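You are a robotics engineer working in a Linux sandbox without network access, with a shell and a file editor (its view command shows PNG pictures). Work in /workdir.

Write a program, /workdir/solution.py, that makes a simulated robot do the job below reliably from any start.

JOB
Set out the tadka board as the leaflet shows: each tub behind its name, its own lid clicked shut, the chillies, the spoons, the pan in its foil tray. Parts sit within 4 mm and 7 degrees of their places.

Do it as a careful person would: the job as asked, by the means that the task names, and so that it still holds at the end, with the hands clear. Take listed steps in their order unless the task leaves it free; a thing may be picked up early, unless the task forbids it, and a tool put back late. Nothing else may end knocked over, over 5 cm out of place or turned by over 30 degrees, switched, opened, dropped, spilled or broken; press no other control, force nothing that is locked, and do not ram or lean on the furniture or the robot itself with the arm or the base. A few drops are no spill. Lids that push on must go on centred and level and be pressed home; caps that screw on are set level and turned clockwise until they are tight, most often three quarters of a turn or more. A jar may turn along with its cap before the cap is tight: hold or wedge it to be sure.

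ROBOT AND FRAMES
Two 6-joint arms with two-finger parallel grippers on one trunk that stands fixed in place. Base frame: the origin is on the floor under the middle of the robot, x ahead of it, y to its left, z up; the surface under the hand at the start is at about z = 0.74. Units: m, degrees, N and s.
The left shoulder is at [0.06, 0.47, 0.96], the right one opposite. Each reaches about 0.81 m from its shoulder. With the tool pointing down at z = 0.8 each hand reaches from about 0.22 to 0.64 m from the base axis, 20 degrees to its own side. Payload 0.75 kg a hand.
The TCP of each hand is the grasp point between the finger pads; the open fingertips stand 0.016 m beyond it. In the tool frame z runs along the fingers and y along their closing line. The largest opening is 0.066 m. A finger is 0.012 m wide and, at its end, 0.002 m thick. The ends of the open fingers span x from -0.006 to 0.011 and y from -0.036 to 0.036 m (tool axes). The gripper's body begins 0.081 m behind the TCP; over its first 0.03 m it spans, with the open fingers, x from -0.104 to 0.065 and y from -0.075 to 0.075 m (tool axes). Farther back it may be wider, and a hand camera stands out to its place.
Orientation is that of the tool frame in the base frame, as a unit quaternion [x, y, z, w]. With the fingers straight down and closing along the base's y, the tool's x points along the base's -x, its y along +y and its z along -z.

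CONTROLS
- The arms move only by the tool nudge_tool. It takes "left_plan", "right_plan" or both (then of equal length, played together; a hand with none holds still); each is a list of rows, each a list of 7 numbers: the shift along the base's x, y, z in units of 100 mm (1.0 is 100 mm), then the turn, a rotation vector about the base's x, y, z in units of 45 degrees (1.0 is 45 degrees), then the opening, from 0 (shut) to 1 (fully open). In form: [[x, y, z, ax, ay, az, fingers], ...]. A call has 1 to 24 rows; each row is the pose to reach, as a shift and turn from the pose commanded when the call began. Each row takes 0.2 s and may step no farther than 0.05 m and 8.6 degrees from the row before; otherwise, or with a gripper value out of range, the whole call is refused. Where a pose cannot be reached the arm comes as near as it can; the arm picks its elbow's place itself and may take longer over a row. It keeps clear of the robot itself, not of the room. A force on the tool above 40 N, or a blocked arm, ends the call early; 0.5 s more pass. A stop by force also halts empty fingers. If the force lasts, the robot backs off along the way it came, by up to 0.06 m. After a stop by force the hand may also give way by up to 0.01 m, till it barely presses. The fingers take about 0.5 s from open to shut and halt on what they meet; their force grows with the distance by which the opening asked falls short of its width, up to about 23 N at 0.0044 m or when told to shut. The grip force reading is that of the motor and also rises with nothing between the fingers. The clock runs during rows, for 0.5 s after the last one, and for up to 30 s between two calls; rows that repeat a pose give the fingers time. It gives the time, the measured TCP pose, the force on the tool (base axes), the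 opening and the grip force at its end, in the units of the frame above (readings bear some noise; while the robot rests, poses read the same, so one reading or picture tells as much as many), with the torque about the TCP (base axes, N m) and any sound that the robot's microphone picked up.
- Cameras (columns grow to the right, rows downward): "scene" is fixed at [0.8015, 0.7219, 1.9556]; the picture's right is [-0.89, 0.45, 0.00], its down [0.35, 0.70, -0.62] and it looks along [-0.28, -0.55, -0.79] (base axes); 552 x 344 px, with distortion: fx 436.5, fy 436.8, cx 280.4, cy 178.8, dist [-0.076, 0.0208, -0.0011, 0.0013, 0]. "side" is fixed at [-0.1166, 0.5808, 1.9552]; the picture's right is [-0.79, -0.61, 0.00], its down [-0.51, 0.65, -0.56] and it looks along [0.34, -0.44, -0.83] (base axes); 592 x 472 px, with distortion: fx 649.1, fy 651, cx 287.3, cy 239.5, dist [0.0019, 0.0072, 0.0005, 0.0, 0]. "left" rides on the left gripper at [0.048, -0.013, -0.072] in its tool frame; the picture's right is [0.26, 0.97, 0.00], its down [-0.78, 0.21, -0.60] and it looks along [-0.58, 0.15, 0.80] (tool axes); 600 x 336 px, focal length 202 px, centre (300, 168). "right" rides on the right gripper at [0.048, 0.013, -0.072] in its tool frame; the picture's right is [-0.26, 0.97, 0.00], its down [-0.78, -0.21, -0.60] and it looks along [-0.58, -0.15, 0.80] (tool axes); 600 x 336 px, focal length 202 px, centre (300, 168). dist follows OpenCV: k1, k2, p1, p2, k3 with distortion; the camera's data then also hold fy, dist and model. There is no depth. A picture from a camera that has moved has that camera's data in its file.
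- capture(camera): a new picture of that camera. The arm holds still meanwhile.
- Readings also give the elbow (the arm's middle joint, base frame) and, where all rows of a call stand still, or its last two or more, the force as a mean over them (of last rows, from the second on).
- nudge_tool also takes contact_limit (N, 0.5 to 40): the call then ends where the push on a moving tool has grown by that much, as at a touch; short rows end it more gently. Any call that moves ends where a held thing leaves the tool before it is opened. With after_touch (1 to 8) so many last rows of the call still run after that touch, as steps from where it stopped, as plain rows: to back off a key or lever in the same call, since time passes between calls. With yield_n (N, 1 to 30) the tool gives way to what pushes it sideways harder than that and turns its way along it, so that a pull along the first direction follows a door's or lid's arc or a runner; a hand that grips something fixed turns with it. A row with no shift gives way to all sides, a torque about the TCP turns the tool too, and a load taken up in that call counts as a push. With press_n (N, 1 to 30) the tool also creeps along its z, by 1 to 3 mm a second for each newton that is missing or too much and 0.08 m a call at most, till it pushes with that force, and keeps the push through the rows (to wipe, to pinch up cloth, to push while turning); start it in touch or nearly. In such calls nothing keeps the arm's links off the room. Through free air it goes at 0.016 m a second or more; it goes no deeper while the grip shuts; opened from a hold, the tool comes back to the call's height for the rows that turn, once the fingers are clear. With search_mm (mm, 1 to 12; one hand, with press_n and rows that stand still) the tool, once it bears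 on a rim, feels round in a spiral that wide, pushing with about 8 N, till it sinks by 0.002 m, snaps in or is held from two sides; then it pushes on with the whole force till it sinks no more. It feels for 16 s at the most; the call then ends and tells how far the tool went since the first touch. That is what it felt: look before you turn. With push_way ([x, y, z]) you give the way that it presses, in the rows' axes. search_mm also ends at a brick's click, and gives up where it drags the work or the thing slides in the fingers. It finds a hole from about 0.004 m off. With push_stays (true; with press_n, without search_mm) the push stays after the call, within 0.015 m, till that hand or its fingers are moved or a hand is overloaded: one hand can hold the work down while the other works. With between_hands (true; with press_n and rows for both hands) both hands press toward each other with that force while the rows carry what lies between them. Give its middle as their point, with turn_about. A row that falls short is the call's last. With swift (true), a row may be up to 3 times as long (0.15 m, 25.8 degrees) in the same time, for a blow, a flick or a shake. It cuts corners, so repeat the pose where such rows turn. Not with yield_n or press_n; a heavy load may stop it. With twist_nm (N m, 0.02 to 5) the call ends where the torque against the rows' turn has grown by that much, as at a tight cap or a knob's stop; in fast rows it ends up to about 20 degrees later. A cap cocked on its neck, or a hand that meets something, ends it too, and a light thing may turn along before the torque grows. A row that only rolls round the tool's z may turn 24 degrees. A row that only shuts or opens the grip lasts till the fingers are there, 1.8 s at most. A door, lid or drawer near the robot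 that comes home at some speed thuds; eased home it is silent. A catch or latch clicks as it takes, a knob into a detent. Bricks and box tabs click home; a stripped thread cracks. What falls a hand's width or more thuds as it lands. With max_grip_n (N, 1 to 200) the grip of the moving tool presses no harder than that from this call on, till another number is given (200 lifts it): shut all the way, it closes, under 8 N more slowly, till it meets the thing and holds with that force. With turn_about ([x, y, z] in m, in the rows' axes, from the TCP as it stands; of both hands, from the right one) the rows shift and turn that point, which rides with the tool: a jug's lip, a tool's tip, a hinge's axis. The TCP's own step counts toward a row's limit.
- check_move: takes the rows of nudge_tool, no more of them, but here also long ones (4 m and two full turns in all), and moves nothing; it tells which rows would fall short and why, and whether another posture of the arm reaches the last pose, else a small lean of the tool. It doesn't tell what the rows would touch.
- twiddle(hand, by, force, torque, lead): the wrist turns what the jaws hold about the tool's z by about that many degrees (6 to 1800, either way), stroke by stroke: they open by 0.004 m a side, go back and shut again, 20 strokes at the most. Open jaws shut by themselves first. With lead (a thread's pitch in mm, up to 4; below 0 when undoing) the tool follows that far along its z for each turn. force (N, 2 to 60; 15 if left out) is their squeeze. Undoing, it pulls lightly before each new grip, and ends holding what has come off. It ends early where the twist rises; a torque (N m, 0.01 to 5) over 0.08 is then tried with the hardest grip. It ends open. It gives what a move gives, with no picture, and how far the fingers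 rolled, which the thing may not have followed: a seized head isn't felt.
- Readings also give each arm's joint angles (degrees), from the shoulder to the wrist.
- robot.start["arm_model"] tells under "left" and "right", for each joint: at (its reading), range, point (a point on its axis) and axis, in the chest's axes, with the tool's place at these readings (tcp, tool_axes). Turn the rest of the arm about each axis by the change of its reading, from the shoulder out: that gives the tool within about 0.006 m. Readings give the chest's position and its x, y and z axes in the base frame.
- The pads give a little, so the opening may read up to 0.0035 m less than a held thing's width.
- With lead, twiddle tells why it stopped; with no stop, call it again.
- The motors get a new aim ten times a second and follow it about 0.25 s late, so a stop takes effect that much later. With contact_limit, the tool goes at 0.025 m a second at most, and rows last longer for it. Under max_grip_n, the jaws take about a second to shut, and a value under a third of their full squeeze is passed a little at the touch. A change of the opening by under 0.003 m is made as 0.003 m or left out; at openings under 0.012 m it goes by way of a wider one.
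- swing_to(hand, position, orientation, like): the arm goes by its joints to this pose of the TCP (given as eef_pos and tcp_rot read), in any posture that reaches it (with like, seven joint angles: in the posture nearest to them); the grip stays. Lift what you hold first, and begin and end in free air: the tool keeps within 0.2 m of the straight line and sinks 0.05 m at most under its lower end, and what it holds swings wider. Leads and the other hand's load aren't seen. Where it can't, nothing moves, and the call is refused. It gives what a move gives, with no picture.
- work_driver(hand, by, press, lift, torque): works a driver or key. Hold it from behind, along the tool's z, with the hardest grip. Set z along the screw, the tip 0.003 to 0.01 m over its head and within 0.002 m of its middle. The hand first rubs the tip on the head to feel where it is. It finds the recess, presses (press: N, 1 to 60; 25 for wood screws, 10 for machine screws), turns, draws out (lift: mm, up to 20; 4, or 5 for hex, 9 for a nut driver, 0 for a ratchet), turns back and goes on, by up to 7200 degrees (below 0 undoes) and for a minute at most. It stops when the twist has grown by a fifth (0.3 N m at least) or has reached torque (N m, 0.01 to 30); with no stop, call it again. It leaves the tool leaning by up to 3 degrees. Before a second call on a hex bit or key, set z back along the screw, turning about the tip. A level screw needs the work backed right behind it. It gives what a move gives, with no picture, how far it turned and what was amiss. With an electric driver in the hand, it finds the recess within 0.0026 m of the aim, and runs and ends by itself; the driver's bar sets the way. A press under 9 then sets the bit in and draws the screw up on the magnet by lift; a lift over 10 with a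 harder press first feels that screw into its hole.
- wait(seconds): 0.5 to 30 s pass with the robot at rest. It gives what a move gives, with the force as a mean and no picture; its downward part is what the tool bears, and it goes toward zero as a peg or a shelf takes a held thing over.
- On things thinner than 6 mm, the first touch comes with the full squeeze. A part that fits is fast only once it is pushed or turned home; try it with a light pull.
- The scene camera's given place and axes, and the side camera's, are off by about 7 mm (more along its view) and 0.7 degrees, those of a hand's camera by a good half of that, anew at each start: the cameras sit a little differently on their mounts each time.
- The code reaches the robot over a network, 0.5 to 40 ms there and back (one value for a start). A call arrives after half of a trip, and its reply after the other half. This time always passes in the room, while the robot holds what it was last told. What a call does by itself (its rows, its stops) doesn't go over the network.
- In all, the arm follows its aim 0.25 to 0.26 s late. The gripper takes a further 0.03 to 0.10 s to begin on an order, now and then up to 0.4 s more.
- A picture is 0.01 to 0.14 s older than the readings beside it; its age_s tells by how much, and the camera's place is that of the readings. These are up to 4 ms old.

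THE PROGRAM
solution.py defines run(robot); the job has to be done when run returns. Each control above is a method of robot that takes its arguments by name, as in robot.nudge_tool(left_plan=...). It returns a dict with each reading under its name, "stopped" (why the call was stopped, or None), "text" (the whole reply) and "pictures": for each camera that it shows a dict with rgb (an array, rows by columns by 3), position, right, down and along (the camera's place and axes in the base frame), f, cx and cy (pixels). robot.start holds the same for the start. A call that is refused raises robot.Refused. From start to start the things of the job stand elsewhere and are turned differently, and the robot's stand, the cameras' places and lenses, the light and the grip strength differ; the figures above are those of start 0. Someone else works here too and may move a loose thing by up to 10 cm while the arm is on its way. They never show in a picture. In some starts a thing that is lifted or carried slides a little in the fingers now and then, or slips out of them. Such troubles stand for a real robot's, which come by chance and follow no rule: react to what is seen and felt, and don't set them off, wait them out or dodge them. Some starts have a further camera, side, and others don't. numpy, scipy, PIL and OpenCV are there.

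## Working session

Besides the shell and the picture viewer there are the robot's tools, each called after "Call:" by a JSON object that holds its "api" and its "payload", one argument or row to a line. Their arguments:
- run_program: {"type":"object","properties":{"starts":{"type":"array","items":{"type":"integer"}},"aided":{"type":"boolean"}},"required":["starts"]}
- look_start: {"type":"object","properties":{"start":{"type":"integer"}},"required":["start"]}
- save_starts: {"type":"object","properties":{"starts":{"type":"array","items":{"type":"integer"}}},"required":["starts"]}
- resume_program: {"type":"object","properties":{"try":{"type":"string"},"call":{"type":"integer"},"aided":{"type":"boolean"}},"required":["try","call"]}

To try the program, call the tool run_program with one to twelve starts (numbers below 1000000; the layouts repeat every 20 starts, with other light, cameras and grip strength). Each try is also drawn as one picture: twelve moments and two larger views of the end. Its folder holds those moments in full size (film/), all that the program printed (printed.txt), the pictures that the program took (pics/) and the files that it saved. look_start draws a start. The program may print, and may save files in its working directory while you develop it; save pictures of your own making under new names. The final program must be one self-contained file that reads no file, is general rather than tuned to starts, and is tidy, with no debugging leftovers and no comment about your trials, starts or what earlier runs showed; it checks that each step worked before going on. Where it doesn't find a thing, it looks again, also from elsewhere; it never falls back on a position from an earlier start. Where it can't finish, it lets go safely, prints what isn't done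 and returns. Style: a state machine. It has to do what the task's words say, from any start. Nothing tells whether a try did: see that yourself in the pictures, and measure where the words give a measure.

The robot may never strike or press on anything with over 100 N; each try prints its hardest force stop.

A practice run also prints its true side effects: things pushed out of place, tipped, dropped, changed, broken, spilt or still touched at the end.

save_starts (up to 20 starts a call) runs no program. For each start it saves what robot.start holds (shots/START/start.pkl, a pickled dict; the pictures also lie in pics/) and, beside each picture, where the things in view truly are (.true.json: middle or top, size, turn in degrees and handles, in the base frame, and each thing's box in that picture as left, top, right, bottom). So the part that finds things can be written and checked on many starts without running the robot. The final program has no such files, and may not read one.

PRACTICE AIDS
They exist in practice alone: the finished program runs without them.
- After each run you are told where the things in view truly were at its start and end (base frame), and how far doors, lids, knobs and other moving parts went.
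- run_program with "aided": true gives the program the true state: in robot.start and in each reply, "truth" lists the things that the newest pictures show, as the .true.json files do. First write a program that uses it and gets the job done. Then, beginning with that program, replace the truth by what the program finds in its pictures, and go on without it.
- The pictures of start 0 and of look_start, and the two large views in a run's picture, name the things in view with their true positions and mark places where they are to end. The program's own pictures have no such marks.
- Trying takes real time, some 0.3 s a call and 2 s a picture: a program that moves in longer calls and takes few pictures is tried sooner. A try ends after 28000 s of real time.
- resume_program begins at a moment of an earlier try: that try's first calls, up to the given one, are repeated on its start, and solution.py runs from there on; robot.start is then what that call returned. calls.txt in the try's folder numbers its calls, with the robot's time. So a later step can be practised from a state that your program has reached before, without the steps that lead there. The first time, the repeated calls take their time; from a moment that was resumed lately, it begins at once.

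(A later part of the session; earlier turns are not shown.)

```bash
cd /workdir/dev; for s in 145 146 153 155 157; do echo "== $s"; bash lg.sh 079_start$s | awk '/GRASP foil/{f=1} /GRASP pan/{f=0} f' | grep "^GRASP\|refit foil\|nip\|EVENT\|LOST" | sed -E 's/change r\[[^]]*\] s\[[^]]*\] //; s/refit foil tray p[0-9]+ ok (\.\.\. )?//' | cut -c1-130; done
```

```text
== 145
GRASP foil tray #680 t876
  nip 3.6/0.2 3.2/0.1 2.8/1.3 3.4/0.0 3.1/0.0 2.7/1.1 3.5/0.1 3.1/0.0 2.7/1.4 2.8/0.6 2.7/3.1
  miss r[ 9.1 -5.  -0.9] s[1.2 4.2 9.7] 
  miss r[ 0.8 -7.5 -0.4] s[ 1.3 -0.6  7.7] 
  miss r[ 2.3 -5.5 -0.2] s[ 0.5 -0.5  6.2] 
  miss r[ 2.4 -5.8 -0.2] s[ 0.5 -0.3  6.1] 
  miss r[ 1.8 -5.6 -0.4] s[ 0.3 -0.5  6.3] 
  miss r[ 2.4 -6.  -0.4] s[ 0.6 -0.2  5.9] 
  miss r[ 1.8 -5.8 -0.1] s[0.3 0.6 5.6] 
GRASP foil tray #910 t1172
  nip 4.5/1.5
  miss r[ 2.5 -3.9  0.3] s[ 1.6 -0.1  5.8] 
  miss r[ 2.2 -5.6  0.1] s[ 0.7 -0.1  5.8] 
  miss r[ 1.5 -5.8 -0.1] s[ 0.5 -0.7  6.5] 
  miss r[ 0.2 -6.6  0.2] s[ 0.6 -0.7  6.8] 
  miss r[ 2.  -6.   0.2] s[ 0.5 -0.4  5.8] 
  miss r[ 2.  -5.8 -0.3] s[ 0.6 -0.5  5.9] 
  miss r[ 2.  -5.5 -0.5] s[ 0.6 -0.8  5.7] 
  miss r[ 1.4 -6.  -0.2] s[0.2 0.3 5.1] 
GRASP foil tray #1116 t1456
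  nip 4.8/0.5 3.9/0.7 3.6/0.1 3.4/1.1 3.4/1.2 3.4/1.1 3.2/1.5 3.1/2.3 2.9/0.9 3.9/0.2 3.9/0.0 2.9/2.0 3.6/0.4 2.9/0.7 3.6/0.1 3.6/
  miss r[ 8.1 -5.7 -0.2] s[1.3 2.7 8.5] 
  miss r[ 6.9 -2.1 -0.2] s[-0.   0.7  6.9] 
  miss r[ 1.1 -7.7 -0.6] s[ 1.3 -0.6  7.1] 
  miss r[ 1.7 -7.5 -0.1] s[ 1.2 -0.1  7. ] 
  miss r[ 1.3 -7.3 -0.5] s[ 1.  -0.5  7.2] 
  miss r[ 1.9 -6.5 -0.5] s[ 0.5 -0.   6.2] 
  miss r[ 2.4 -6.3  0. ] s[0.4 0.1 5.7] 
GRASP foil tray #1360 t1772
  nip 3.4/0.0 3.1/0.7 2.8/1.6 3.4/0.1 3.1/0.1 2.9/2.2 2.7/2.6
  miss r[ -7.   -6.9 134.8] s[1.9 1.5 7.1] 
  miss r[ 2.9 -7.4 -0.5] s[2.  1.8 7.2] 
  miss r[ 3.  -7.5 -0.5] s[1.8 1.8 7.1] 
  miss r[ 0.8 -1.2 -0.1] s[-0.7 -0.6  1.2] 
== 146
GRASP foil tray #589 t832
  nip 4.6/0.1 4.9/0.1 4.2/0.1 4.2/0.0 4.6/0.1 4.9/0.2 3.8/0.0 3.4/0.1 3.4/0.1 3.4/0.2 3.0/0.6 3.8/0.0 3.0/0.8 2.7/1.8 3.0/0.0 2.7/
  miss r[ 3.5 -8.1 -0.6] s[4.3 3.4 8. ] 
  miss r[ 7.  -2.9 -0.3] s[0.1 0.9 7.1] 
  miss r[ 1.5 -7.2 -0.5] s[ 1.  -0.5  6.9] 
  miss r[ 1.9 -5.5 -0. ] s[ 0.6 -0.5  6.1] 
  miss r[ 1.6 -5.7 -0.2] s[ 0.4 -0.4  6.5] 
  miss r[ 2.8 -5.9 -0.2] s[ 0.8 -0.4  5.9] 
  miss r[ 2.2 -4.2 -0.2] s[1.9 0.1 5.7] 
GRASP foil tray #830 t1144
  nip 4.9/0.1 4.2/0.7 3.8/0.4 3.4/0.3 4.2/0.0 3.0/1.8 3.8/0.2 3.4/0.1 3.0/2.0 3.4/1.5 3.0/2.2
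  miss r[ 4.2 -5.6  0.1] s[3.6 2.  7.4] 
  miss r[ 1.1 -0.8 -0. ] s[-0.4 -0.7  1.2] 
== 153
GRASP foil tray #617 t822
  nip 4.6/0.6 5.1/0.0 4.4/0.3 4.0/0.0 3.7/0.1 3.5/0.2 3.1/0.2 2.6/2.1 2.9/0.3 3.3/0.1 2.9/0.3 2.6/3.0
  miss r[ 6.7 -2.5 -0. ] s[-0.2  0.9  6.6] 
  miss r[ 2.  -7.6  0.4] s[ 1.4 -0.2  7.5] 
  miss r[ 1.9 -5.8 -0.4] s[ 0.3 -0.6  6.9] 
  miss r[ 2.2 -6.   0. ] s[ 0.4 -0.6  5.7] 
  miss r[ 1.6 -6.3  0.1] s[ 0.4 -0.8  6. ] 
  miss r[ 1.8 -5.9  0. ] s[ 0.3 -0.6  6.6] 
  miss r[ 2.2 -4.  -0. ] s[ 1.2 -0.6  6.5] 
GRASP foil tray #856 t1138
  nip 4.0/0.2 3.7/0.6 3.5/0.1 3.5/0.7 3.3/0.3 2.9/0.6 2.6/2.9
  miss r[ 7.1 -1.2 -0. ] s[-0.5  1.5  7.5] 
  miss r[ 7.1 -2.3  0.5] s[-0.   0.4  7.1] 
  miss r[ 2.1 -5.   0.2] s[ 0.6 -0.9  6.8] 
  miss r[ 2.1 -4.9 -0. ] s[ 0.7 -0.9  6.8] 
  miss r[ 1.5 -6.3  0.5] s[ 1.  -1.2  7.4] 
  miss r[ 1.3 -0.3  0.1] s[-0.3 -1.1  1.3] 
== 155
GRASP foil tray #582 t838
  nip 3.9/0.0 3.9/0.2 3.6/0.0 4.3/0.0 3.1/0.5 2.7/1.7 3.4/0.1 2.9/0.5 3.6/0.0 2.7/2.1 3.4/0.0 2.9/0.5 3.6/0.1 2.7/1.3 2.6/2.6
  miss r[ 2.2 -8.1  0.1] s[3.5 1.4 7.7] 
  miss r[ 3.5 -6.1  0.1] s[1.  0.1 6. ] 
  miss r[ 1.3 -7.5 -0.5] s[ 1.6 -0.6  6.4] 
  miss r[ 2.  -7.1  0.1] s[ 1.4 -0.3  6.2] 
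  miss r[-1.  -8.1 -0.4] s[ 3.1 -2.8  7.5] 
  miss r[-0.  -5.7 -0.2] s[ 0.9 -0.9  5.2] 
  miss r[-0.2 -5.1 -0.4] s[ 1.3 -0.8  4.7] 
GRASP foil tray #813 t1148
  nip 3.6/0.0 3.2/0.3 2.9/1.4 3.6/0.5 3.6/0.0 3.1/0.5 2.9/2.7
  miss r[ 8.7 -3.1 -0.6] s[3.  4.5 9. ] 
  miss r[ 0.7 -1.  -0. ] s[-0.5 -0.6  0.1] 
== 157
GRASP foil tray #656 t859
  nip 4.6/0.0 4.9/0.2 5.3/0.0 4.2/0.9 4.2/0.1 4.6/0.2 3.2/0.0 2.8/1.2 3.2/0.1 3.5/0.2 3.2/0.4 2.8/1.1 3.2/0.2 3.5/0.7 3.5/0.0 2.8/
  miss r[ 4.6 -5.8 -0. ] s[2.2 1.9 9.7] 
  miss r[ 3.  -5.7  0.3] s[ 0.9 -0.2  6.2] 
  miss r[ 2.4 -5.6 -0.5] s[ 0.7 -0.3  5.4] 
  miss r[ 1.8 -6.8 -0.5] s[ 1.1 -0.1  6.6] 
  miss r[ 1.5 -7.   0.3] s[ 1.1 -0.3  6.2] 
  miss r[ 3.1 -5.5  0.1] s[ 1.  -0.3  6.2] 
  miss r[ 3.1 -3.7 -0.1] s[1.3 0.8 5.5] 
GRASP foil tray #900 t1176
  nip 4.6/0.1 5.3/0.1 4.6/0.0 3.5/0.3 4.2/0.5 4.2/0.0 3.2/1.6 3.2/2.0 3.8/0.0 3.2/1.4 3.2/1.7 3.2/1.6 3.2/1.7 3.5/0.1 3.8/0.0 3.2/
  miss r[  8.4   2.6 -44.9] s[1.4 4.5 8.5] 
  miss r[ 8.3 -0.5  0.5] s[0.9 4.8 8.5] 
  miss r[ 8.6 -0.8  0. ] s[1.3 4.6 8.3] 
  miss r[ 2.5 -7.1  0. ] s[1.2 0.2 6.2] 
  miss r[ 0.7 -0.4  0. ] s[-0.2 -0.6  0.5] 
```

```bash
cd /workdir/dev
sed -n '/^def rec/,$p' util.py | head -40; cat > pokes.py <<'EOF'
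"""pokes.py RUNprefix...: estimated tip (radius, height, force) at each push of each COAX round, and the outcome"""
from util import *
import re
def q_of(h,r):
    a=Arm.__new__(Arm); a.hand=h; a.clicked=False; a.read(r); return a.q
def rounds(run):
    R,L,F=rec(run); lines=open(f'/workdir/runs/{run}/log.txt').read().split('\n')
    heads=[(int(m.group(2)),m.group(1),i) for i,l in enumerate(lines) if (m:=re.match(r'([A-Z_]+) .*?#(\d+)',l))]
    S=pickle.load(open(f'/workdir/runs/{run}/snap.pkl','rb')); n=0
    for k,(c,nm,i) in enumerate(heads):
        if nm=='GRASP': n=0
        if nm!='COAX' or k+2>=len(heads): continue
        n+=1; e=heads[k+1][0]; r=[x for x in R if c<=x['call']<=e and 'tool' in x]
        if not r: continue
        r=r[0]; j=snap(run,max(t for t,s in enumerate(S) if s[0]<=c)); cal=j.calibration; h=r['hand']
        off=r['tool'][:3,3]-cal.tool(h,r['q'])[:3,3]; G=inverse(r['board']@j.scene.foil.goal); P=[]
        for nme,a,rep in L[r['call']+2:e]:
            if nme=='nudge_tool':
                p=apply(G@shifted(cal.tool(h,q_of(h,rep)),off),FINGER_EDGES[1])/MM; P.append((norm(p[:2]),p[2],rep[h+'_contact_force'][2],rep['stopped']))
        out=[]
        for t in range(1,len(P)-1):
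            if P[t][0]>P[t-1][0]+1.5 and P[t][1]<11 and P[t-1][1]<11 and P[t][0]>53 and P[t-1][0]<54.5: out.append((P[t-1][1],P[t][0],P[t][1],P[t][2],P[t+1][1]))
        yield n,h,out,heads[k+2][1] not in('COAX',) and not(heads[k+2][1]=='PLAN' and 'foil' in lines[heads[k+2][2]])
if __name__=='__main__':
  for p in sys.argv[1:]:
    for d in sorted(glob.glob(f'/workdir/runs/{p}*')):
        run=os.path.basename(d)
        for n,h,out,ok in rounds(run):
            print(run[-3:],n,h[0],'OK' if ok else '--',' '.join('%.1f>(%.1f %.1f f%.0f)%.0f'%o for o in out))
EOF
python3 pokes.py 077 2>&1 | cut -c1-140; echo; python3 pokes.py 079 2>&1 | cut -c1-140
```

```text
def rec(run):
    """calibrated views of a traced run, numbered from 1 as in log.txt"""
    if len(run)==3: run=os.path.basename(glob.glob(f'/workdir/runs/{run}_*')[0])
    if run not in _CAP: _CAP[run]=(pickle.load(open(f'/workdir/runs/{run}/rec.pkl','rb')),pickle.load(open(f'/workdir/runs/{run}/log.pkl','rb')),[f for f in sorted(glob.glob(f'/workdir/runs/{run}/pics/*.png'),key=lambda f:int(os.path.basename(f).split('_')[0])) if not os.path.basename(f).startswith('000_')])
    return _CAP[run]
def vw(run,n,cal=None):
    R,L,F=rec(run); r=R[n-1]; p=dict(L[r['call']][2]['pictures'][r['hand']]); p['rgb']=cv2.imread(F[n-1-len(R)])[...,::-1].copy()
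    v=View(p,r['camera'] if cal is None else cal.camera(r['hand'],r['q']),r['hand'],r['q']); v.tool=r['tool'] if cal is None else cal.tool(r['hand'],r['q']); v.r=r; v.n=n; v.width=r['width']; cover_fingers(v,v.tool,r['width']); return v
def snap(run,k):
    import io,zlib,lib
    S=pickle.load(open(glob.glob(f'/workdir/runs/{run}*/snap.pkl')[0],'rb')); s=S[k]
    U=type('U',(pickle.Unpickler,),{'persistent_load':lambda s,p: None if p=='@robot' else p[1] if isinstance(p,tuple) else getattr(lib,p)})
    j=Job.__new__(Job); j.__dict__.update(U(io.BytesIO(zlib.decompress(s[3]))).load()); return j
def unroll(v,place,k=2,kz=3,gamma=.7,span=110):
    a=np.arange(-span*k,span*k)/k*DEG-math.pi/2; z=np.arange(44*kz,8*kz,-1)/kz*MM
    P=apply(place,20.75*MM*bearings(a)[None]+z[:,None,None]*UP); im=v.sample(v.rgb,v.project(P),cv2.INTER_CUBIC,cv2.BORDER_CONSTANT)
    ok=((v.eye-P)*(bearings(a)@place[:3,:3].T)[None]).sum(-1)>0; im=im*(ok&v.shows(v.project(P)))[...,None]
    im=(255*(np.clip(im/np.percentile(im.max(2),99),0,1))**gamma).astype(np.uint8)
    for t in(-57,0,57): im[:5,(t+span)*k]=(255,0,255); im[-5:,(t+span)*k]=(255,0,255)
    return im
def tool_at(cal,h,r):
    a=Arm.__new__(Arm); a.hand=h; a.clicked=False; a.read(r); return cal.tool(h,a.q)
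def truth_of(r,name):
    return next((t for t in r.get('truth') or [] if name in t['name']),None)
121 1 l -- 9.5>(57.0 8.9 f1)12 8.5>(56.5 7.9 f0)11 7.8>(57.1 7.7 f1)10
121 2 l OK 9.3>(56.9 9.7 f-2)13 9.1>(57.0 8.3 f-2)13 9.3>(57.0 7.4 f2)10 6.5>(58.1 6.3 f0)10
122 1 l OK 10.0>(56.7 9.6 f-1)14 9.7>(55.5 9.3 f3)10 7.2>(57.3 7.4 f1)10 7.2>(58.3 7.6 f3)8
126 1 l OK 8.5>(56.2 8.5 f-1)13 8.2>(56.8 7.6 f0)10 8.2>(56.6 7.9 f1)10 9.9>(57.6 7.5 f5)8
127 1 l OK 9.2>(56.8 9.8 f-2)15 9.5>(57.6 9.0 f-2)12 7.9>(57.6 7.2 f-1)13 7.2>(58.6 7.2 f-2)11
128 1 l -- 9.2>(56.8 9.2 f-1)14 8.8>(57.4 8.6 f-0)11 8.4>(56.5 8.3 f-1)13 8.2>(57.1 7.9 f1)11
128 2 l OK 8.2>(57.0 7.8 f-3)12 7.1>(57.5 7.9 f-2)13 7.7>(58.2 6.9 f-2)12
129 1 l OK 8.7>(56.5 9.8 f-1)13 8.4>(56.8 7.8 f-2)11 6.5>(56.9 7.2 f-2)13 6.9>(58.0 8.1 f-2)12
130 1 l OK 9.9>(56.7 7.5 f-2)12 7.8>(57.6 7.0 f-2)10 6.5>(57.5 6.5 f-2)12 6.9>(58.5 6.6 f-3)11
132 1 l -- 7.7>(57.0 8.5 f-2)14 7.4>(56.9 7.2 f-2)11 7.0>(57.0 8.0 f-2)12 7.2>(57.9 7.4 f-2)12
132 2 l -- 8.7>(57.1 10.3 f-2)15 8.1>(56.9 9.4 f-2)14 7.2>(57.2 7.7 f-2)12 7.3>(57.7 7.4 f-2)13
132 3 l -- 8.0>(56.7 9.0 f-2)11 7.2>(57.3 8.0 f-1)12 7.1>(58.2 7.6 f-2)12
132 4 l -- 9.9>(57.0 9.4 f-2)14 7.3>(56.7 9.4 f-2)13 7.2>(56.9 8.2 f-1)13 7.2>(57.6 8.2 f-2)11
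132 5 l -- 7.3>(57.2 10.6 f-3)15 7.3>(56.9 9.6 f-2)14 7.3>(57.2 9.7 f-2)14 7.6>(57.8 8.6 f-2)12
134 1 l -- 8.8>(56.4 8.6 f3)9 8.2>(56.7 7.7 f4)8 8.3>(56.6 8.0 f4)7 8.0>(57.1 7.8 f5)8
134 2 l OK 8.5>(56.4 8.0 f4)9 8.9>(56.8 6.6 f6)6 6.5>(57.0 6.8 f5)7 6.8>(57.6 6.6 f4)7
138 1 l OK 9.4>(57.1 8.8 f-3)14 7.7>(57.3 8.9 f-2)13 7.6>(57.6 8.3 f-3)13 6.9>(58.3 7.2 f-2)12
139 1 l -- 9.5>(57.1 9.1 f-1)14 8.3>(57.0 8.1 f-0)10 9.1>(56.6 8.8 f-0)13 8.8>(56.8 7.8 f3)9
139 2 l OK 9.1>(56.6 9.4 f-1)14 8.2>(57.1 8.2 f-2)12 9.1>(56.8 8.3 f2)10
139 1 l OK 9.0>(56.8 9.7 f-2)15 8.5>(57.2 8.4 f-2)11 7.2>(57.9 7.0 f-2)12 7.0>(58.5 7.1 f-1)12

140 1 l OK 8.8>(56.3 10.5 f-1)14 9.1>(56.8 10.8 f-1)14 8.4>(56.5 9.5 f-2)13 8.6>(57.5 8.6 f-2)13
143 1 l OK 9.0>(56.7 8.8 f-1)13 9.0>(57.0 9.9 f-2)13 7.6>(57.1 8.1 f-3)13 7.4>(57.9 7.3 f-2)12
144 1 l -- 
144 2 l -- 10.9>(56.3 10.4 f3)13 9.4>(55.8 9.1 f2)11 10.1>(56.1 9.3 f3)11
144 3 l -- 9.2>(56.2 9.9 f-1)14 10.8>(58.6 10.6 f1)12 9.1>(56.3 8.7 f-1)13 9.8>(57.0 9.5 f1)12
144 4 l -- 9.4>(56.5 9.5 f-1)14 10.3>(58.2 9.6 f-1)14 9.0>(56.5 9.0 f0)14 9.6>(57.0 9.3 f-0)13
144 5 l -- 9.6>(56.4 9.0 f-1)13 9.6>(58.3 9.3 f-1)13 8.9>(56.3 8.5 f-0)13 9.1>(57.1 9.3 f-1)14
145 1 l -- 9.3>(56.8 9.4 f-2)15 9.1>(57.4 9.5 f-2)13 8.9>(56.7 9.3 f-1)12 8.7>(57.2 9.8 f-0)13
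145 2 l -- 9.2>(56.9 9.9 f-3)13 9.9>(57.5 11.0 f-2)13 8.7>(57.4 9.1 f-2)14 8.5>(58.3 9.2 f-2)14
145 3 l -- 8.2>(57.1 10.4 f-1)14 9.0>(57.2 10.2 f-1)15 8.5>(56.8 9.0 f-1)12 8.2>(58.0 9.4 f-1)12
145 4 l -- 8.0>(57.2 10.0 f-2)14 8.7>(57.3 9.7 f-1)14 7.9>(57.1 9.0 f-2)14 8.4>(58.1 10.5 f-3)14
145 5 l -- 8.1>(57.3 10.4 f-1)14 9.0>(57.6 9.3 f-2)12 8.2>(58.4 8.4 f-2)12
145 1 l -- 8.7>(56.9 9.7 f-2)14 9.6>(56.9 9.3 f-1)13 8.6>(56.7 8.4 f-1)12 9.0>(57.3 8.9 f-1)13
145 2 l -- 9.0>(57.0 9.1 f-2)13 9.5>(57.2 10.0 f-2)13 8.6>(57.1 9.2 f-3)13 9.0>(58.2 9.2 f-2)13
145 3 l -- 9.5>(57.5 10.8 f-2)14 9.0>(57.3 9.9 f-3)13 8.1>(57.4 10.6 f-2)14 8.6>(58.4 9.8 f-2)14
145 4 l -- 8.3>(56.9 9.1 f-2)14 8.9>(57.2 10.5 f-2)13 8.5>(57.2 9.1 f-2)14 8.6>(57.9 8.8 f-2)14
145 5 l -- 8.7>(57.0 9.6 f-1)15 8.7>(56.6 10.0 f-2)14 8.0>(56.9 9.7 f-1)14 8.8>(57.6 9.3 f-2)13
145 1 l -- 9.0>(56.9 9.3 f-2)13 9.1>(57.4 9.6 f-2)14 9.0>(57.4 9.3 f-2)11 8.5>(58.2 9.1 f-2)13
145 2 l -- 9.0>(56.7 10.2 f-2)15 8.8>(56.7 9.6 f-2)14 8.7>(56.6 9.7 f-2)11 9.1>(57.4 9.5 f-2)14
145 3 l -- 8.8>(56.9 10.5 f-1)15 9.1>(57.2 10.4 f-2)14 8.7>(57.0 9.0 f-3)13 9.1>(58.3 9.5 f-2)13
145 4 l -- 9.1>(56.6 10.7 f-1)15 9.2>(56.9 10.5 f-1)14 8.7>(56.7 9.5 f-2)14 9.3>(57.8 10.1 f-1)14
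145 5 l -- 8.7>(56.7 10.6 f-1)15 9.3>(57.0 10.2 f-1)14 8.6>(56.7 9.2 f-1)14 8.7>(57.5 9.1 f-2)13
145 1 l OK 8.4>(56.6 10.3 f-2)13 7.9>(57.3 9.2 f-2)15 7.0>(57.1 8.8 f-3)13 7.3>(58.4 8.2 f-2)13
146 1 l -- 8.4>(56.5 9.5 f-0)14 9.7>(57.1 9.3 f-1)13 8.9>(56.9 9.1 f-1)13 8.6>(57.7 8.5 f-2)12
146 2 l -- 8.8>(56.8 9.8 f-2)14 8.4>(57.1 9.2 f-2)13 8.5>(57.2 9.4 f-0)11 10.3>(57.7 9.0 f-1)12
146 3 l -- 8.7>(56.8 10.4 f-2)15 8.6>(57.0 9.5 f-1)14 9.8>(56.8 9.4 f-2)13 8.5>(57.6 9.0 f-1)13
146 4 l -- 10.0>(56.7 10.1 f-2)14 9.6>(57.0 10.1 f-1)14 8.5>(56.9 10.0 f-2)14 8.6>(57.5 10.6 f-1)13
146 5 l -- 9.9>(57.3 10.2 f-1)14 9.2>(57.4 9.3 f-1)13 8.4>(57.3 9.6 f-1)14 8.8>(57.9 8.9 f-1)13
146 1 r OK 
151 1 l OK 8.6>(56.2 8.5 f-2)14 8.7>(57.1 8.0 f-2)12 8.6>(57.2 9.7 f-2)14 6.8>(58.2 7.8 f-3)12
152 1 l OK 8.3>(55.9 10.7 f-1)13 10.1>(57.0 9.4 f-2)11 6.9>(56.9 8.1 f-3)12 6.8>(57.8 8.5 f-2)11
153 1 l -- 9.3>(56.8 9.3 f-2)13 8.7>(57.1 10.1 f-2)12 8.6>(56.7 8.8 f-1)13 9.3>(57.7 9.3 f2)13
153 2 l -- 8.7>(56.9 9.4 f-2)12 8.7>(56.8 9.3 f-1)13 10.0>(56.4 9.7 f-1)13
153 3 l -- 10.0>(56.8 10.8 f-2)14 9.1>(56.9 10.1 f-1)14 8.5>(57.0 9.6 f-2)14 8.8>(57.5 9.1 f-2)13
153 4 l -- 9.4>(58.5 10.1 f-2)14
153 5 l -- 8.8>(56.9 10.4 f-2)15 9.7>(57.1 10.2 f-1)12 8.6>(56.9 10.2 f-2)14 8.3>(57.9 10.0 f-1)13
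153 1 l -- 9.8>(57.0 10.3 f-2)14 9.0>(57.3 9.4 f-1)13 8.7>(57.2 8.9 f-1)13 8.6>(57.9 8.4 f-2)12
153 2 l -- 8.9>(56.7 9.4 f-2)13 8.5>(56.9 10.8 f-1)14 9.7>(56.9 9.5 f-1)12 8.5>(57.6 9.6 f-2)14
153 3 l -- 9.5>(56.9 10.1 f-2)13 9.4>(57.4 9.7 f-2)13 8.8>(57.6 10.0 f-1)14 9.4>(58.2 9.1 f-2)12
153 4 l -- 9.0>(57.1 11.0 f-2)14 9.8>(57.3 10.0 f-1)14 10.1>(58.1 10.3 f-0)13
153 5 l OK 8.6>(57.1 10.4 f-1)14 9.1>(57.3 9.4 f-2)14 9.0>(58.2 9.8 f-2)13
155 1 l -- 8.9>(56.8 10.0 f-1)15 9.8>(56.9 10.0 f-0)13 8.4>(57.0 9.5 f-1)13 8.4>(57.1 8.7 f-2)13
155 2 l -- 8.4>(56.5 9.2 f-1)14 9.7>(56.8 10.1 f-1)13 8.7>(56.6 9.0 f-1)14 8.8>(57.6 9.5 f-2)12
155 3 l -- 9.2>(57.2 10.8 f-1)12 9.5>(57.5 9.9 f-1)13 8.3>(57.0 8.9 f-1)14 9.2>(58.3 9.4 f-2)13
155 4 l -- 8.8>(56.8 10.2 f-2)14 9.9>(57.3 10.1 f-1)15 8.5>(57.3 9.5 f-1)14 8.4>(57.8 9.3 f-2)14
155 5 l -- 8.7>(56.7 9.4 f-2)13 9.5>(57.3 10.0 f-1)13 8.5>(57.0 9.5 f-1)14 8.8>(57.7 9.6 f-2)13
155 1 r OK 
156 1 l -- 9.2>(56.8 10.0 f-2)11 8.6>(57.0 8.5 f-2)13 8.8>(56.5 9.0 f-3)13 8.9>(57.7 8.8 f-1)10
156 2 l OK 8.8>(56.0 9.3 f-1)13 8.6>(56.5 9.7 f-2)14 6.7>(56.8 8.3 f-1)13 6.9>(57.7 9.8 f-2)13
157 1 l -- 9.0>(56.5 8.9 f-1)13 9.1>(57.0 8.5 f-2)13 8.9>(56.5 8.5 f-1)12 9.0>(57.6 8.6 f-2)13
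157 2 l -- 8.1>(56.5 9.1 f-1)13 8.9>(56.3 8.9 f-0)12 8.1>(56.6 8.4 f-2)13 8.7>(57.2 8.3 f-0)13
157 3 l -- 8.2>(56.6 10.3 f-2)13 9.1>(56.5 10.8 f-2)14 9.5>(56.6 8.9 f-1)12 9.0>(57.8 8.8 f2)12
157 4 l -- 8.9>(56.6 9.9 f-2)15 9.2>(56.8 10.6 f-1)14 9.6>(57.1 9.3 f-1)14 8.8>(58.1 9.0 f-2)14
157 5 l -- 9.1>(56.6 9.8 f-2)14 9.6>(56.9 10.7 f-3)16 8.8>(56.8 9.2 f-1)12 8.6>(57.6 8.8 f-1)13
157 1 l -- 9.1>(56.6 9.7 f-2)14 8.9>(56.8 8.7 f-2)13 8.7>(56.7 9.2 f-2)12 10.1>(57.4 8.9 f-0)12
157 2 l OK 8.7>(55.9 10.0 f-1)14 9.1>(56.4 9.4 f-2)14 7.1>(57.3 8.2 f-2)13 7.0>(58.4 7.1 f-2)12
159 1 l OK 8.5>(56.5 8.7 f-2)13 8.4>(56.8 8.1 f-2)12 7.2>(57.1 7.2 f-2)12 6.7>(58.3 6.6 f-1)10
```

```bash
cd /workdir/dev; cat > t_pk.py <<'EOF'
from pokes import *
for run in sys.argv[1:]:
    R,L,F=rec(run); lines=open(f'/workdir/runs/{run}/log.txt').read().split('\n')
    heads=[(int(m.group(2)),m.group(1),i) for i,l in enumerate(lines) if (m:=re.match(r'([A-Z_]+) .*?#(\d+)',l))]
    S=pickle.load(open(f'/workdir/runs/{run}/snap.pkl','rb'))
    k=[k for k,h in enumerate(heads) if h[1]=='COAX'][-1]; c=heads[k][0]; e=heads[k+1][0]
    r=[x for x in R if c<=x['call']<=e and 'tool' in x][0]; j=snap(run,max(t for t,s in enumerate(S) if s[0]<=c)); cal=j.calibration; h=r['hand']
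    off=r['tool'][:3,3]-cal.tool(h,r['q'])[:3,3]; G=inverse(r['board']@j.scene.foil.goal); print(run,h,c,e)
    o=[]
    for nme,a,rep in L[r['call']+2:e]:
        if nme=='nudge_tool':
            p=apply(G@shifted(cal.tool(h,q_of(h,rep)),off),FINGER_EDGES[1])/MM; o.append('(%.1f %.0f° %.1f f%.0f)'%(norm(p[:2]),math.atan2(p[1],p[0])/DEG%360,p[2],rep[h+'_contact_force'][2]))
    print(' '.join(o))
EOF
python3 t_pk.py 079_start146 079_start155; ls ../exp | tr '\n' ' '; sed -n 1,200p ../exp/x22.py | cut -c1-200 | head -60; cat ../src/50_plan.py
```

```text
079_start146 right 877 908
(461.8 353° 287.0 f-2) (461.7 353° 288.2 f-0) (461.6 353° 288.7 f-1) (461.6 353° 288.9 f-0) (461.9 353° 289.0 f-1) (461.9 353° 289.1 f-1) (461.9 353° 289.2 f-1) (462.0 353° 289.4 f-1) (462.0 353° 289.5 f0) (462.0 353° 289.6 f0) (462.1 353° 289.7 f0) (462.1 353° 289.7 f1) (462.1 353° 289.8 f0) (462.1 353° 289.8 f-0) (462.1 353° 289.9 f-0) (462.2 353° 290.1 f-0) (462.2 353° 290.2 f-0) (462.2 353° 290.2 f0) (462.3 353° 290.2 f0) (462.3 353° 290.3 f-0) (462.3 353° 290.3 f-0) (462.3 353° 290.4 f-0) (462.3 353° 290.4 f0) (462.3 353° 290.4 f-0) (462.3 353° 290.5 f-0) (462.3 353° 290.5 f0) (462.3 353° 290.5 f-0) (462.3 353° 290.6 f-1)
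079_start155 right 865 895
(476.6 352° 288.0 f-2) (476.7 352° 288.6 f-1) (476.7 352° 289.4 f-1) (476.7 352° 289.6 f-1) (476.7 352° 289.6 f-0) (476.7 352° 289.7 f-1) (476.7 352° 289.8 f-1) (476.5 352° 290.2 f-1) (476.5 352° 290.3 f0) (476.5 352° 290.5 f-1) (476.5 352° 290.7 f0) (476.5 352° 290.7 f-1) (476.7 352° 290.6 f0) (476.7 352° 290.7 f-0) (476.7 352° 290.7 f-1) (476.7 352° 290.8 f-0) (476.7 352° 291.0 f0) (476.7 352° 291.0 f-0) (476.7 352° 291.1 f-0) (476.8 352° 291.1 f0) (476.7 352° 291.4 f-1) (476.8 352° 291.4 f0) (476.8 352° 291.5 f-1) (476.8 352° 291.5 f1) (476.8 352° 291.6 f-0) (476.8 352° 291.6 f-0) (476.8 352° 291.7 f-0)
cal1.py close1.py common.py m1.py m2.py res.py res_015.py res_056.py res_066.py stair.py survey1.py truthlog.py x1.py x10.py x11.py x12.py x13.py x14.py x15.py x16.py x17.py x18.py x19.py x2.py x20.py x21.py x22.py x23.py x3.py x4.py x5.py x6.py x7.py x8.py x9.py _bb=Job.bring_board
def _x(s):
    for p in s.scene.parts:
        if p is not s.scene.foil: s.tries[p]=MOST_TRIES
    return _bb(s)
Job.bring_board=_x
Job.inspect=lambda s: State.END
_MAX=420
def _T(s,name):
    for n,k,r in s.robot.log[::-1]:
        for t in r.get('truth') or []:
            if name in t['name']: return t
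def _ft(s):
    t,b=_T(s,'foil'),_T(s,'board')
    return t and b and '%d/%dy%d'%(round(t['centre'][2]*1000-765),t['tilt'],(t['yaw']-b['yaw'])%22.5)
def _tip(s,arm):
    p=apply(inverse(s.scene.board.place@s.scene.foil.goal)@arm.tool,FINGER_EDGES[1])/MM
    return '(%.1f %.1f)'%(norm(p[:2]),p[2])
Foil.POKES=Foil.LOW_SIDE+np.radians([0,20,0])
def _coax(self):
    foil, scene = self.part, self.scene
    self.tries[foil, State.COAX] += 1
    if self.tries[foil, State.COAX]>3: return State.END
    options = [(arm, skew, np.array([foil.poke(side, skew * DEG, 0.5) for side in foil.POKES]))
               for arm in self.arms for skew in (0, -15, 15, -30, 30)]
    scores = [ease(arm, scene.board.place @ pokes[:, -1], 0.0, [], scene.obstacles(foil)).min() / (15 + abs(skew))
              for arm, skew, pokes in options]
    arm, sk, pokes = options[np.argmax(scores)]
    self.transfer.arm = arm
    self.take_turn(arm)
    self.travel(arm, raised(scene.board.place @ pokes[0, 0], 0.04))
    self.look(arm)
    arm.set_opening(0.0, rows=2, max_grip_n=10)
    out=[arm.hand[0],sk,_ft(self)]
    for above, before, against in scene.board.place @ pokes:
        push=POKE_FORCE * unit(against[:3, 3] - before[:3, 3])
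        with contextlib.suppress(Slip):
            arm.move(above, blend(before, above, 0.15), stride=0.012, free=False)
            arm.settle(before, 1.5 * MM, 0.7 * MM, 3)
            arm.move(against, stride=0.003, free=False, push=push); out+=['|',_tip(self,arm),_ft(self)]
            arm.move(raised(against,4.5*MM), stride=0.01, free=False, push=push); out+=[_tip(self,arm),_ft(self)]
        with contextlib.suppress(Slip):
            arm.move(raised(before, 4.5*MM), above, stride=0.008, free=False); out+=[_ft(self)]
    print('P',*out)
    self.calibration.loosen_board(1 * MM)
    arm.move(raised(above, 0.04), stride=0.02)
    return State.CHECK
Job.coax=_coax


# ----------------------------------------------------------------------------------------------
# Planning: which hand takes a thing by which grasp, and along which way it goes.
# ----------------------------------------------------------------------------------------------
STANDOFF = 0.05


def room_at(tools, points, needs, solids):
    """For each tool pose, the least spare room between these points of the tool and the solids."""
    world = points @ np.swapaxes(tools[:, :3, :3], 1, 2) + tools[:, None, :3, 3]
    low, high = world.min((0, 1)), world.max((0, 1))
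    near = [solid for solid in solids
            if norm(np.clip(solid.place[:3, 3], low, high) - solid.place[:3, 3]) < norm(solid.size) + 0.03]
    return (clearance(world, near) - needs).min(1)


def freedom(arm, tools):
    """From 0 (not at all) to 1, how freely the arm reaches these poses and those just above and behind."""
    stages = np.array([tools, backed(tools, STANDOFF), raised(tools, 0.06)])
    least = slack(arm.joints(stages)).min(0)
    return np.minimum(1, least / (25 * DEG)) * (least > LEAST_SLACK) * (tools[..., 2, 2] < -0.35)


def ease(arm, tools, gape, supports, obstacles, wanted=True):
    """From 0 (impossible) to 1, how easily the arm takes or leaves something at each of these poses."""
    scores = freedom(arm, tools) * wanted
    able = np.flatnonzero(scores)
    if len(able):
        tools, gripper = tools[able], gripper_points(gape)
        room = np.min([room_at(stage, *gripper, obstacles) for stage in (tools, backed(tools, 0.02), raised(tools, 0.03))]
                      + [room_at(backed(tools, STANDOFF), *gripper_points(FULL_OPENING), obstacles)], 0)
        clear = (room > 0) & (room_at(tools, *gripper, supports) > 0)
        scores[able] *= clear * np.minimum(1, 0.3 + room / (10 * MM))
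    return scores


def route(arm, start, target, solids, width, load=()):
    """The corners of the lowest clear way to the target, or None. load: points that the tool carries."""
    points, needs = gripper_points(width)
    sags = [2 * MM + 0.1 * norm(point - FINGERTIP) for point in load]
    points, needs = np.vstack([points, *load]), np.r_[needs, sags]
    for height in min(start[2, 3], target[2, 3]) + np.arange(0, 0.25, 0.01):
        first, last = (raised(tool, max(0.0, height - tool[2, 3])) for tool in (start, target))
        middle = between(arm.hand, first, last, 0.5)
        outward = unit((middle[:3, 3] - shoulder(arm.hand)) * (1, 1, 0))
        for detour in [[]] + [[shifted(middle, outward * step)] for step in (0.05, -0.05, 0.1, -0.1, 0.16, -0.16)]:
            corners = [start, first, *detour, last, target]
            if arm.can_follow(steps_along(arm.hand, corners, 0.03)):
                level = np.array([first, *steps_along(arm.hand, corners[1:-1], 0.02)])
                if room_at(level, points, needs, solids).min() > 7 * MM:
                    return [corner for before, corner in zip(corners, corners[1:])
                            if norm(twist_between(before, corner)) > 2 * MM] or [target]
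                break
    return None


def viewpoint(point, heading, lean, distance):
    """The tool's pose from which the camera sees the point just below the fingertips."""
    rotation = tool_rotation(heading, lean)
    return pose(point - rotation @ (CAMERA + distance * rot_y(-22 * DEG) @ UP), rotation)


@dataclass
class Transfer:
    """One hand's way with a part, between two places that are given in the board's frame."""
    arm: Arm
    grasp: np.ndarray
    origin: np.ndarray
    target: np.ndarray


class Planner:
    """Finds the easiest way for a part to its goal, by way of another place if one grasp won't do."""
    GOOD = 0.25

    def __init__(self, scene, arms, part):
        self.scene, self.arms, self.part = scene, arms, part
        self.supports, self.obstacles = scene.supports(), scene.obstacles(part, part.base)

    def eases(self, place, wanted=(True, True)):
        return np.array([ease(arm, place @ self.part.tools, self.part.gape, self.supports, self.obstacles, want)
                         for arm, want in zip(self.arms, wanted)])

    def final_eases(self, goal, wanted=(True, True)):
        liking = self.part.grasp_liking(inverse(self.scene.board.place) @ goal)
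        return liking * self.eases(raised(goal, max(0.0, self.part.drop)), [want & (liking > 0) for want in wanted])

    def joined(self, first, second):
        return np.minimum(first, second) ** 0.7 * np.maximum(first, second) ** 0.3 * self.part.liking

    def turns_of(self, place, count):
        return [spun(place, k * 2 * math.pi / count, apply(place, self.part.middle)) for k in range(count)]

    def goals(self):
        goal = self.scene.board.place @ self.part.goal
        return self.turns_of(goal, 16 if self.part.large else 8) if self.part.any_yaw else [goal]

    def stations(self):
        """Places where the part could be set down to take it anew."""
        part = self.part
        if isinstance(part, RoundPart):
            return self.turns_of(part.place, 12)[1:] + (self.turns_of(self.goals()[0], 12) if not part.any_yaw else [])
        rest = min(part.rests, key=lambda rest: norm(rest.attitude[2, :3] - part.place[2, :3]))
        if rest.hidden > 0:
            return []
        places = [pose(apply(mat.place, (x, y, 9 * MM))) @ rest.attitude for mat in self.scene.mats
                  if mat.place is not None for x in np.arange(-2, 3) * 0.045 for y in np.arange(-2, 3) * 0.03]
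        return [place for spot in places if clearance(apply(spot, part.middle), self.obstacles) > 0.03
                for place in self.turns_of(spot, 12) if self.has_room(place)]

    def has_room(self, place):
        points = apply(place, self.part.load)
        under = points * (1, 1, 0) + UP * (MAT_TOP - 1 * MM)
        return clearance(points, self.obstacles).min() > 12 * MM and clearance(under, self.supports[2:]).max() < 0

    def options(self):
        """Pairs of a target and how well each arm's grasps serve on the way by it."""
        here = self.eases(self.part.place)
        liked = here * self.part.liking
        wanted = liked > 0.5 * liked.max() if self.part.any_yaw else here > 0
        options = [(goal, self.joined(here, self.final_eases(goal, wanted))) for goal in self.goals()]
        if max(scores.max() for _, scores in options) < self.GOOD:
            ends = np.max([self.final_eases(goal) for goal in self.goals()], 0)
            for station in self.stations():
                there = self.eases(station, (here > 0) | (ends > 0))
                options.append((station, 0.5 * np.minimum(self.joined(here, there), self.joined(there, ends).max())))
        return options

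    def plan(self):
        options, part = self.options(), self.part
        scores = np.array([scores for _, scores in options])
        for flat in np.argsort(-scores, axis=None)[:30]:
            option, hand, grasp = np.unravel_index(flat, scores.shape)
            arm, tool, target = self.arms[hand], part.tools[grasp], options[option][0]
            if scores.flat[flat] > 0 and route(arm, part.place @ tool, target @ tool, self.supports + self.obstacles,
                                               part.girth, apply(inverse(tool), part.load)):
                to_board = inverse(self.scene.board.place)
                return Transfer(arm, tool, to_board @ part.place, to_board @ target)
        return None
```

```bash
cd /workdir/dev; cat calls.py | head -20; python3 - <<'EOF'
import pickle,glob
for run in ('077_start139','076_start109'):
    L=pickle.load(open(f'/workdir/runs/{run}/log.pkl','rb'))
    print(run,[i for i,(n,k,r) in enumerate(L) if r.get('stopped') and 'force' in r['stopped']])
EOF
```

```text
"""calls.py RUN a b [thing]: per-call readings"""
from util import *
run,a,b=sys.argv[1],int(sys.argv[2]),int(sys.argv[3]); names=sys.argv[4:]
L=pickle.load(open(glob.glob(f'/workdir/runs/{run}*/log.pkl')[0],'rb'))
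for i in range(a,min(b+1,len(L))):
    n,k,r=L[i]
    if n=='capture': print(i,'capture'); continue
    o=[]
    for h in ('left','right'):
        if k.get(h+'_plan') is not None:
            p=np.array(k[h+'_plan']); o+=[h[0],len(p),'d',(p[-1,:3]*100).round(1),'pos',(np.array(r[h+'_eef_pos'])*1000).round(1),'F',r[h+'_contact_force'],'w %.1f g %.1f'%(r[h+'_gripper_width']*1000,r[h+'_grip_force'])]
    for t in r.get('truth') or []:
        if any(m in t['name'] for m in names): o+=[(np.array(t['centre'])*1000).round(),t['yaw'],t['tilt']]
    print(i,*o,(r.get('stopped') or '')[:40],r.get('heard') or '')
077_start139 [823, 824]
076_start109 [261]
```

```bash
cd /workdir/dev; python3 calls.py 077_start139 814 826 foil | cut -c1-170; python3 calls.py 076_start109 254 262 foil | cut -c1-170
```

```text
814 l 4 d [23.2 -6.6 17.3] pos [321.8  54.2 785.8] F [-0.5, 0.6, -2.6] w 0.0 g 0.0 [351.  34. 772.] 77.0 7  
815 l 10 d [ -3.9  18.6 -34.8] pos [328.6  65.9 776. ] F [1.3, -0.4, 6.7] w 0.0 g 0.1 [351.  35. 773.] 78.0 8  
816 l 1 d [ 4.1 -3.1 12.7] pos [328.6  66.  775.9] F [4.4, -4.1, 1.7] w 0.0 g 0.1 [351.  35. 773.] 78.0 7  
817 l 1 d [ -3.3   5.4 -17.1] pos [328.6  66.  775.8] F [-0.5, 0.8, 9.2] w 0.0 g 0.0 [351.  35. 773.] 78.0 7  
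818 l 4 d [-6.9  1.2 13. ] pos [324.2  70.9 774.9] F [6.7, -9.2, 1.7] w 0.0 g 0.0 [352.  36. 772.] 79.0 6  
819 l 1 d [-0.   1.7  4.8] pos [324.2  72.  776.9] F [7.8, -9.5, -1.3] w 0.0 g 0.0 [351.  36. 772.] 79.0 6  
820 l 4 d [ 16.  -13.6  17.9] pos [330.6  63.9 787.7] F [-1.2, 2.5, -1.3] w 0.0 g 0.1 [351.  36. 772.] 79.0 6  
821 l 8 d [-15.2   4.4 -34.7] pos [323.5  61.  774.6] F [2.4, -1.3, 14.6] w 0.0 g 0.1 [351.  35. 771.] 80.0 6  
822 l 1 d [ 5.1 -2.6 12.9] pos [323.3  61.1 774.7] F [3.2, -5.4, 5.2] w 0.0 g 0.0 [351.  35. 771.] 80.0 6  
823 l 1 d [ -0.4   0.9 -11.7] pos [322.9  59.9 775.5] F [-0.8, 0.8, 3.6] w 0.0 g 0.4 [351.  35. 773.] 81.0 8 stopped in row 1 (left hand): the force  
824 l 1 d [0. 0. 0.] pos [322.   59.5 776.9] F [-1.4, 1.7, 0.0] w 0.0 g 0.0 [352.  35. 772.] 81.0 7 stopped in row 1 (left hand): the force  
825 l 3 d [  0.   0. 100.] pos [321.4  60.  866.2] F [-0.1, -0.1, -2.1] w 0.0 g 0.1 [352.  35. 772.] 81.0 7  
826 [352.  35. 772.] 81.0 7  
254 capture
255 l 10 d [ 34.4  10.4 -29.1] pos [334.4  80.1 830.6] F [-4.0, 2.6, 0.1] w 65.5 g 0.0 [362.  57. 772.] 102.0 7  
256 capture
257 l 2 d [0. 0. 0.] pos [335.5  79.9 830.7] F [-0.4, 0.7, 0.8] w 0.0 g 0.1 [362.  57. 772.] 102.0 7  
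258 l 8 d [ -6.3   4.1 -58.7] pos [332.5  82.5 775.3] F [0.9, -0.1, 1.9] w 0.0 g 0.2 [362.  57. 772.] 102.0 7  
259 l 1 d [ 3.2 -2.6  9.9] pos [332.4  82.5 774.9] F [1.4, -2.7, -0.8] w 0.0 g 0.1 [361.  57. 772.] 102.0 6  
260 l 1 d [-2.6  2.2 -7.3] pos [332.   82.4 774.7] F [2.1, -2.9, 6.3] w 0.0 g 0.1 [362.  57. 771.] 102.0 6  
261 l 1 d [-0.9  2.  -4. ] pos [330.7  82.6 776.3] F [-0.2, 0.4, 4.0] w 0.0 g 0.0 [361.  57. 772.] 104.0 4 stopped in row 1 (left hand): the force  
262 l 1 d [0. 0. 0.] pos [330.6  82.5 776.4] F [-1.1, 0.7, 2.5] w 0.0 g 0.1 [361.  57. 773.] 104.0 4  
```

```bash
cd /workdir/dev; python3 - <<'EOF'
from ed import sub
sub('60_','''        if arm.width < gape - 4 * MM:
            arm.set_opening(max(0.0, arm.width - 3 * MM))
''','''        if arm.width < gape - 4 * MM:
            loose = self.part.girth + 3 * MM if self.part in self.scene.parts else 0.0
            arm.set_opening(max(loose, arm.width - 3 * MM))
''')
sub('60_','''                arm.move(against, stride=0.003, free=False, push=push)
''','''                arm.move(against, stride=0.003, free=False, push=push - POKE_WEIGHT * UP)
''')
sub('60_','''POKE_FORCES = (1.0, 1.4, 1.8, 2.2, 2.2)
''','''POKE_FORCES, POKE_WEIGHT = (1.0, 1.4, 1.8, 2.2), 2.5
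''')
EOF
cat > ../exp/foilonly.py <<'EOF'
_bb=Job.bring_board
def _x(s):
    for p in s.scene.parts:
        if p is not s.scene.foil: s.tries[p]=MOST_TRIES
    return _bb(s)
Job.bring_board=_x
Job.inspect=lambda s: State.END
_g=Job.grasp
def _gg(s):
    if s.tries[s.part,State.COAX]: return State.END
    return _g(s)
Job.grasp=_gg
_rr=run
def print(*a): pass
_MAX=520
EOF
python3 - <<'EOF'
import pickle,glob,re,numpy as np
W=[]
for d in sorted(glob.glob('/workdir/runs/07[79]_*')):
    L=pickle.load(open(d+'/log.pkl','rb')); lines=open(d+'/log.txt').read().split('\n')
    heads=[(int(m.group(3)),m.group(1),m.group(2).strip()) for l in lines if (m:=re.match(r'([A-Z_]+) (.*?)#(\d+)',l))]
    for (c,nm,p),(e,nm2,_) in zip(heads,heads[1:]):
        if nm=='SET_DOWN' and nm2=='CHECK' and 'chilli' in p:
            o=[]
            for n,k,r in L[e-2:e+1]:
                h='left' if k.get('left_plan') else 'right'
                if n=='nudge_tool': o.append('%.0f/%.0f/%.0f'%(k[h+'_plan'][-1][6]*66,r[h+'_gripper_width']*1000,r[h+'_grip_force']))
            if not o[1].startswith('36/3'): print(d[-3:],p,*o)
EOF
cd ..; python3 dev/build.py dev/trace.py exp/truthlog.py exp/foilonly.py; python3 -c "import solution" && echo ok
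```

```text
144 left chilli 36/20/0 18/18/3 18/18/4
ok
```

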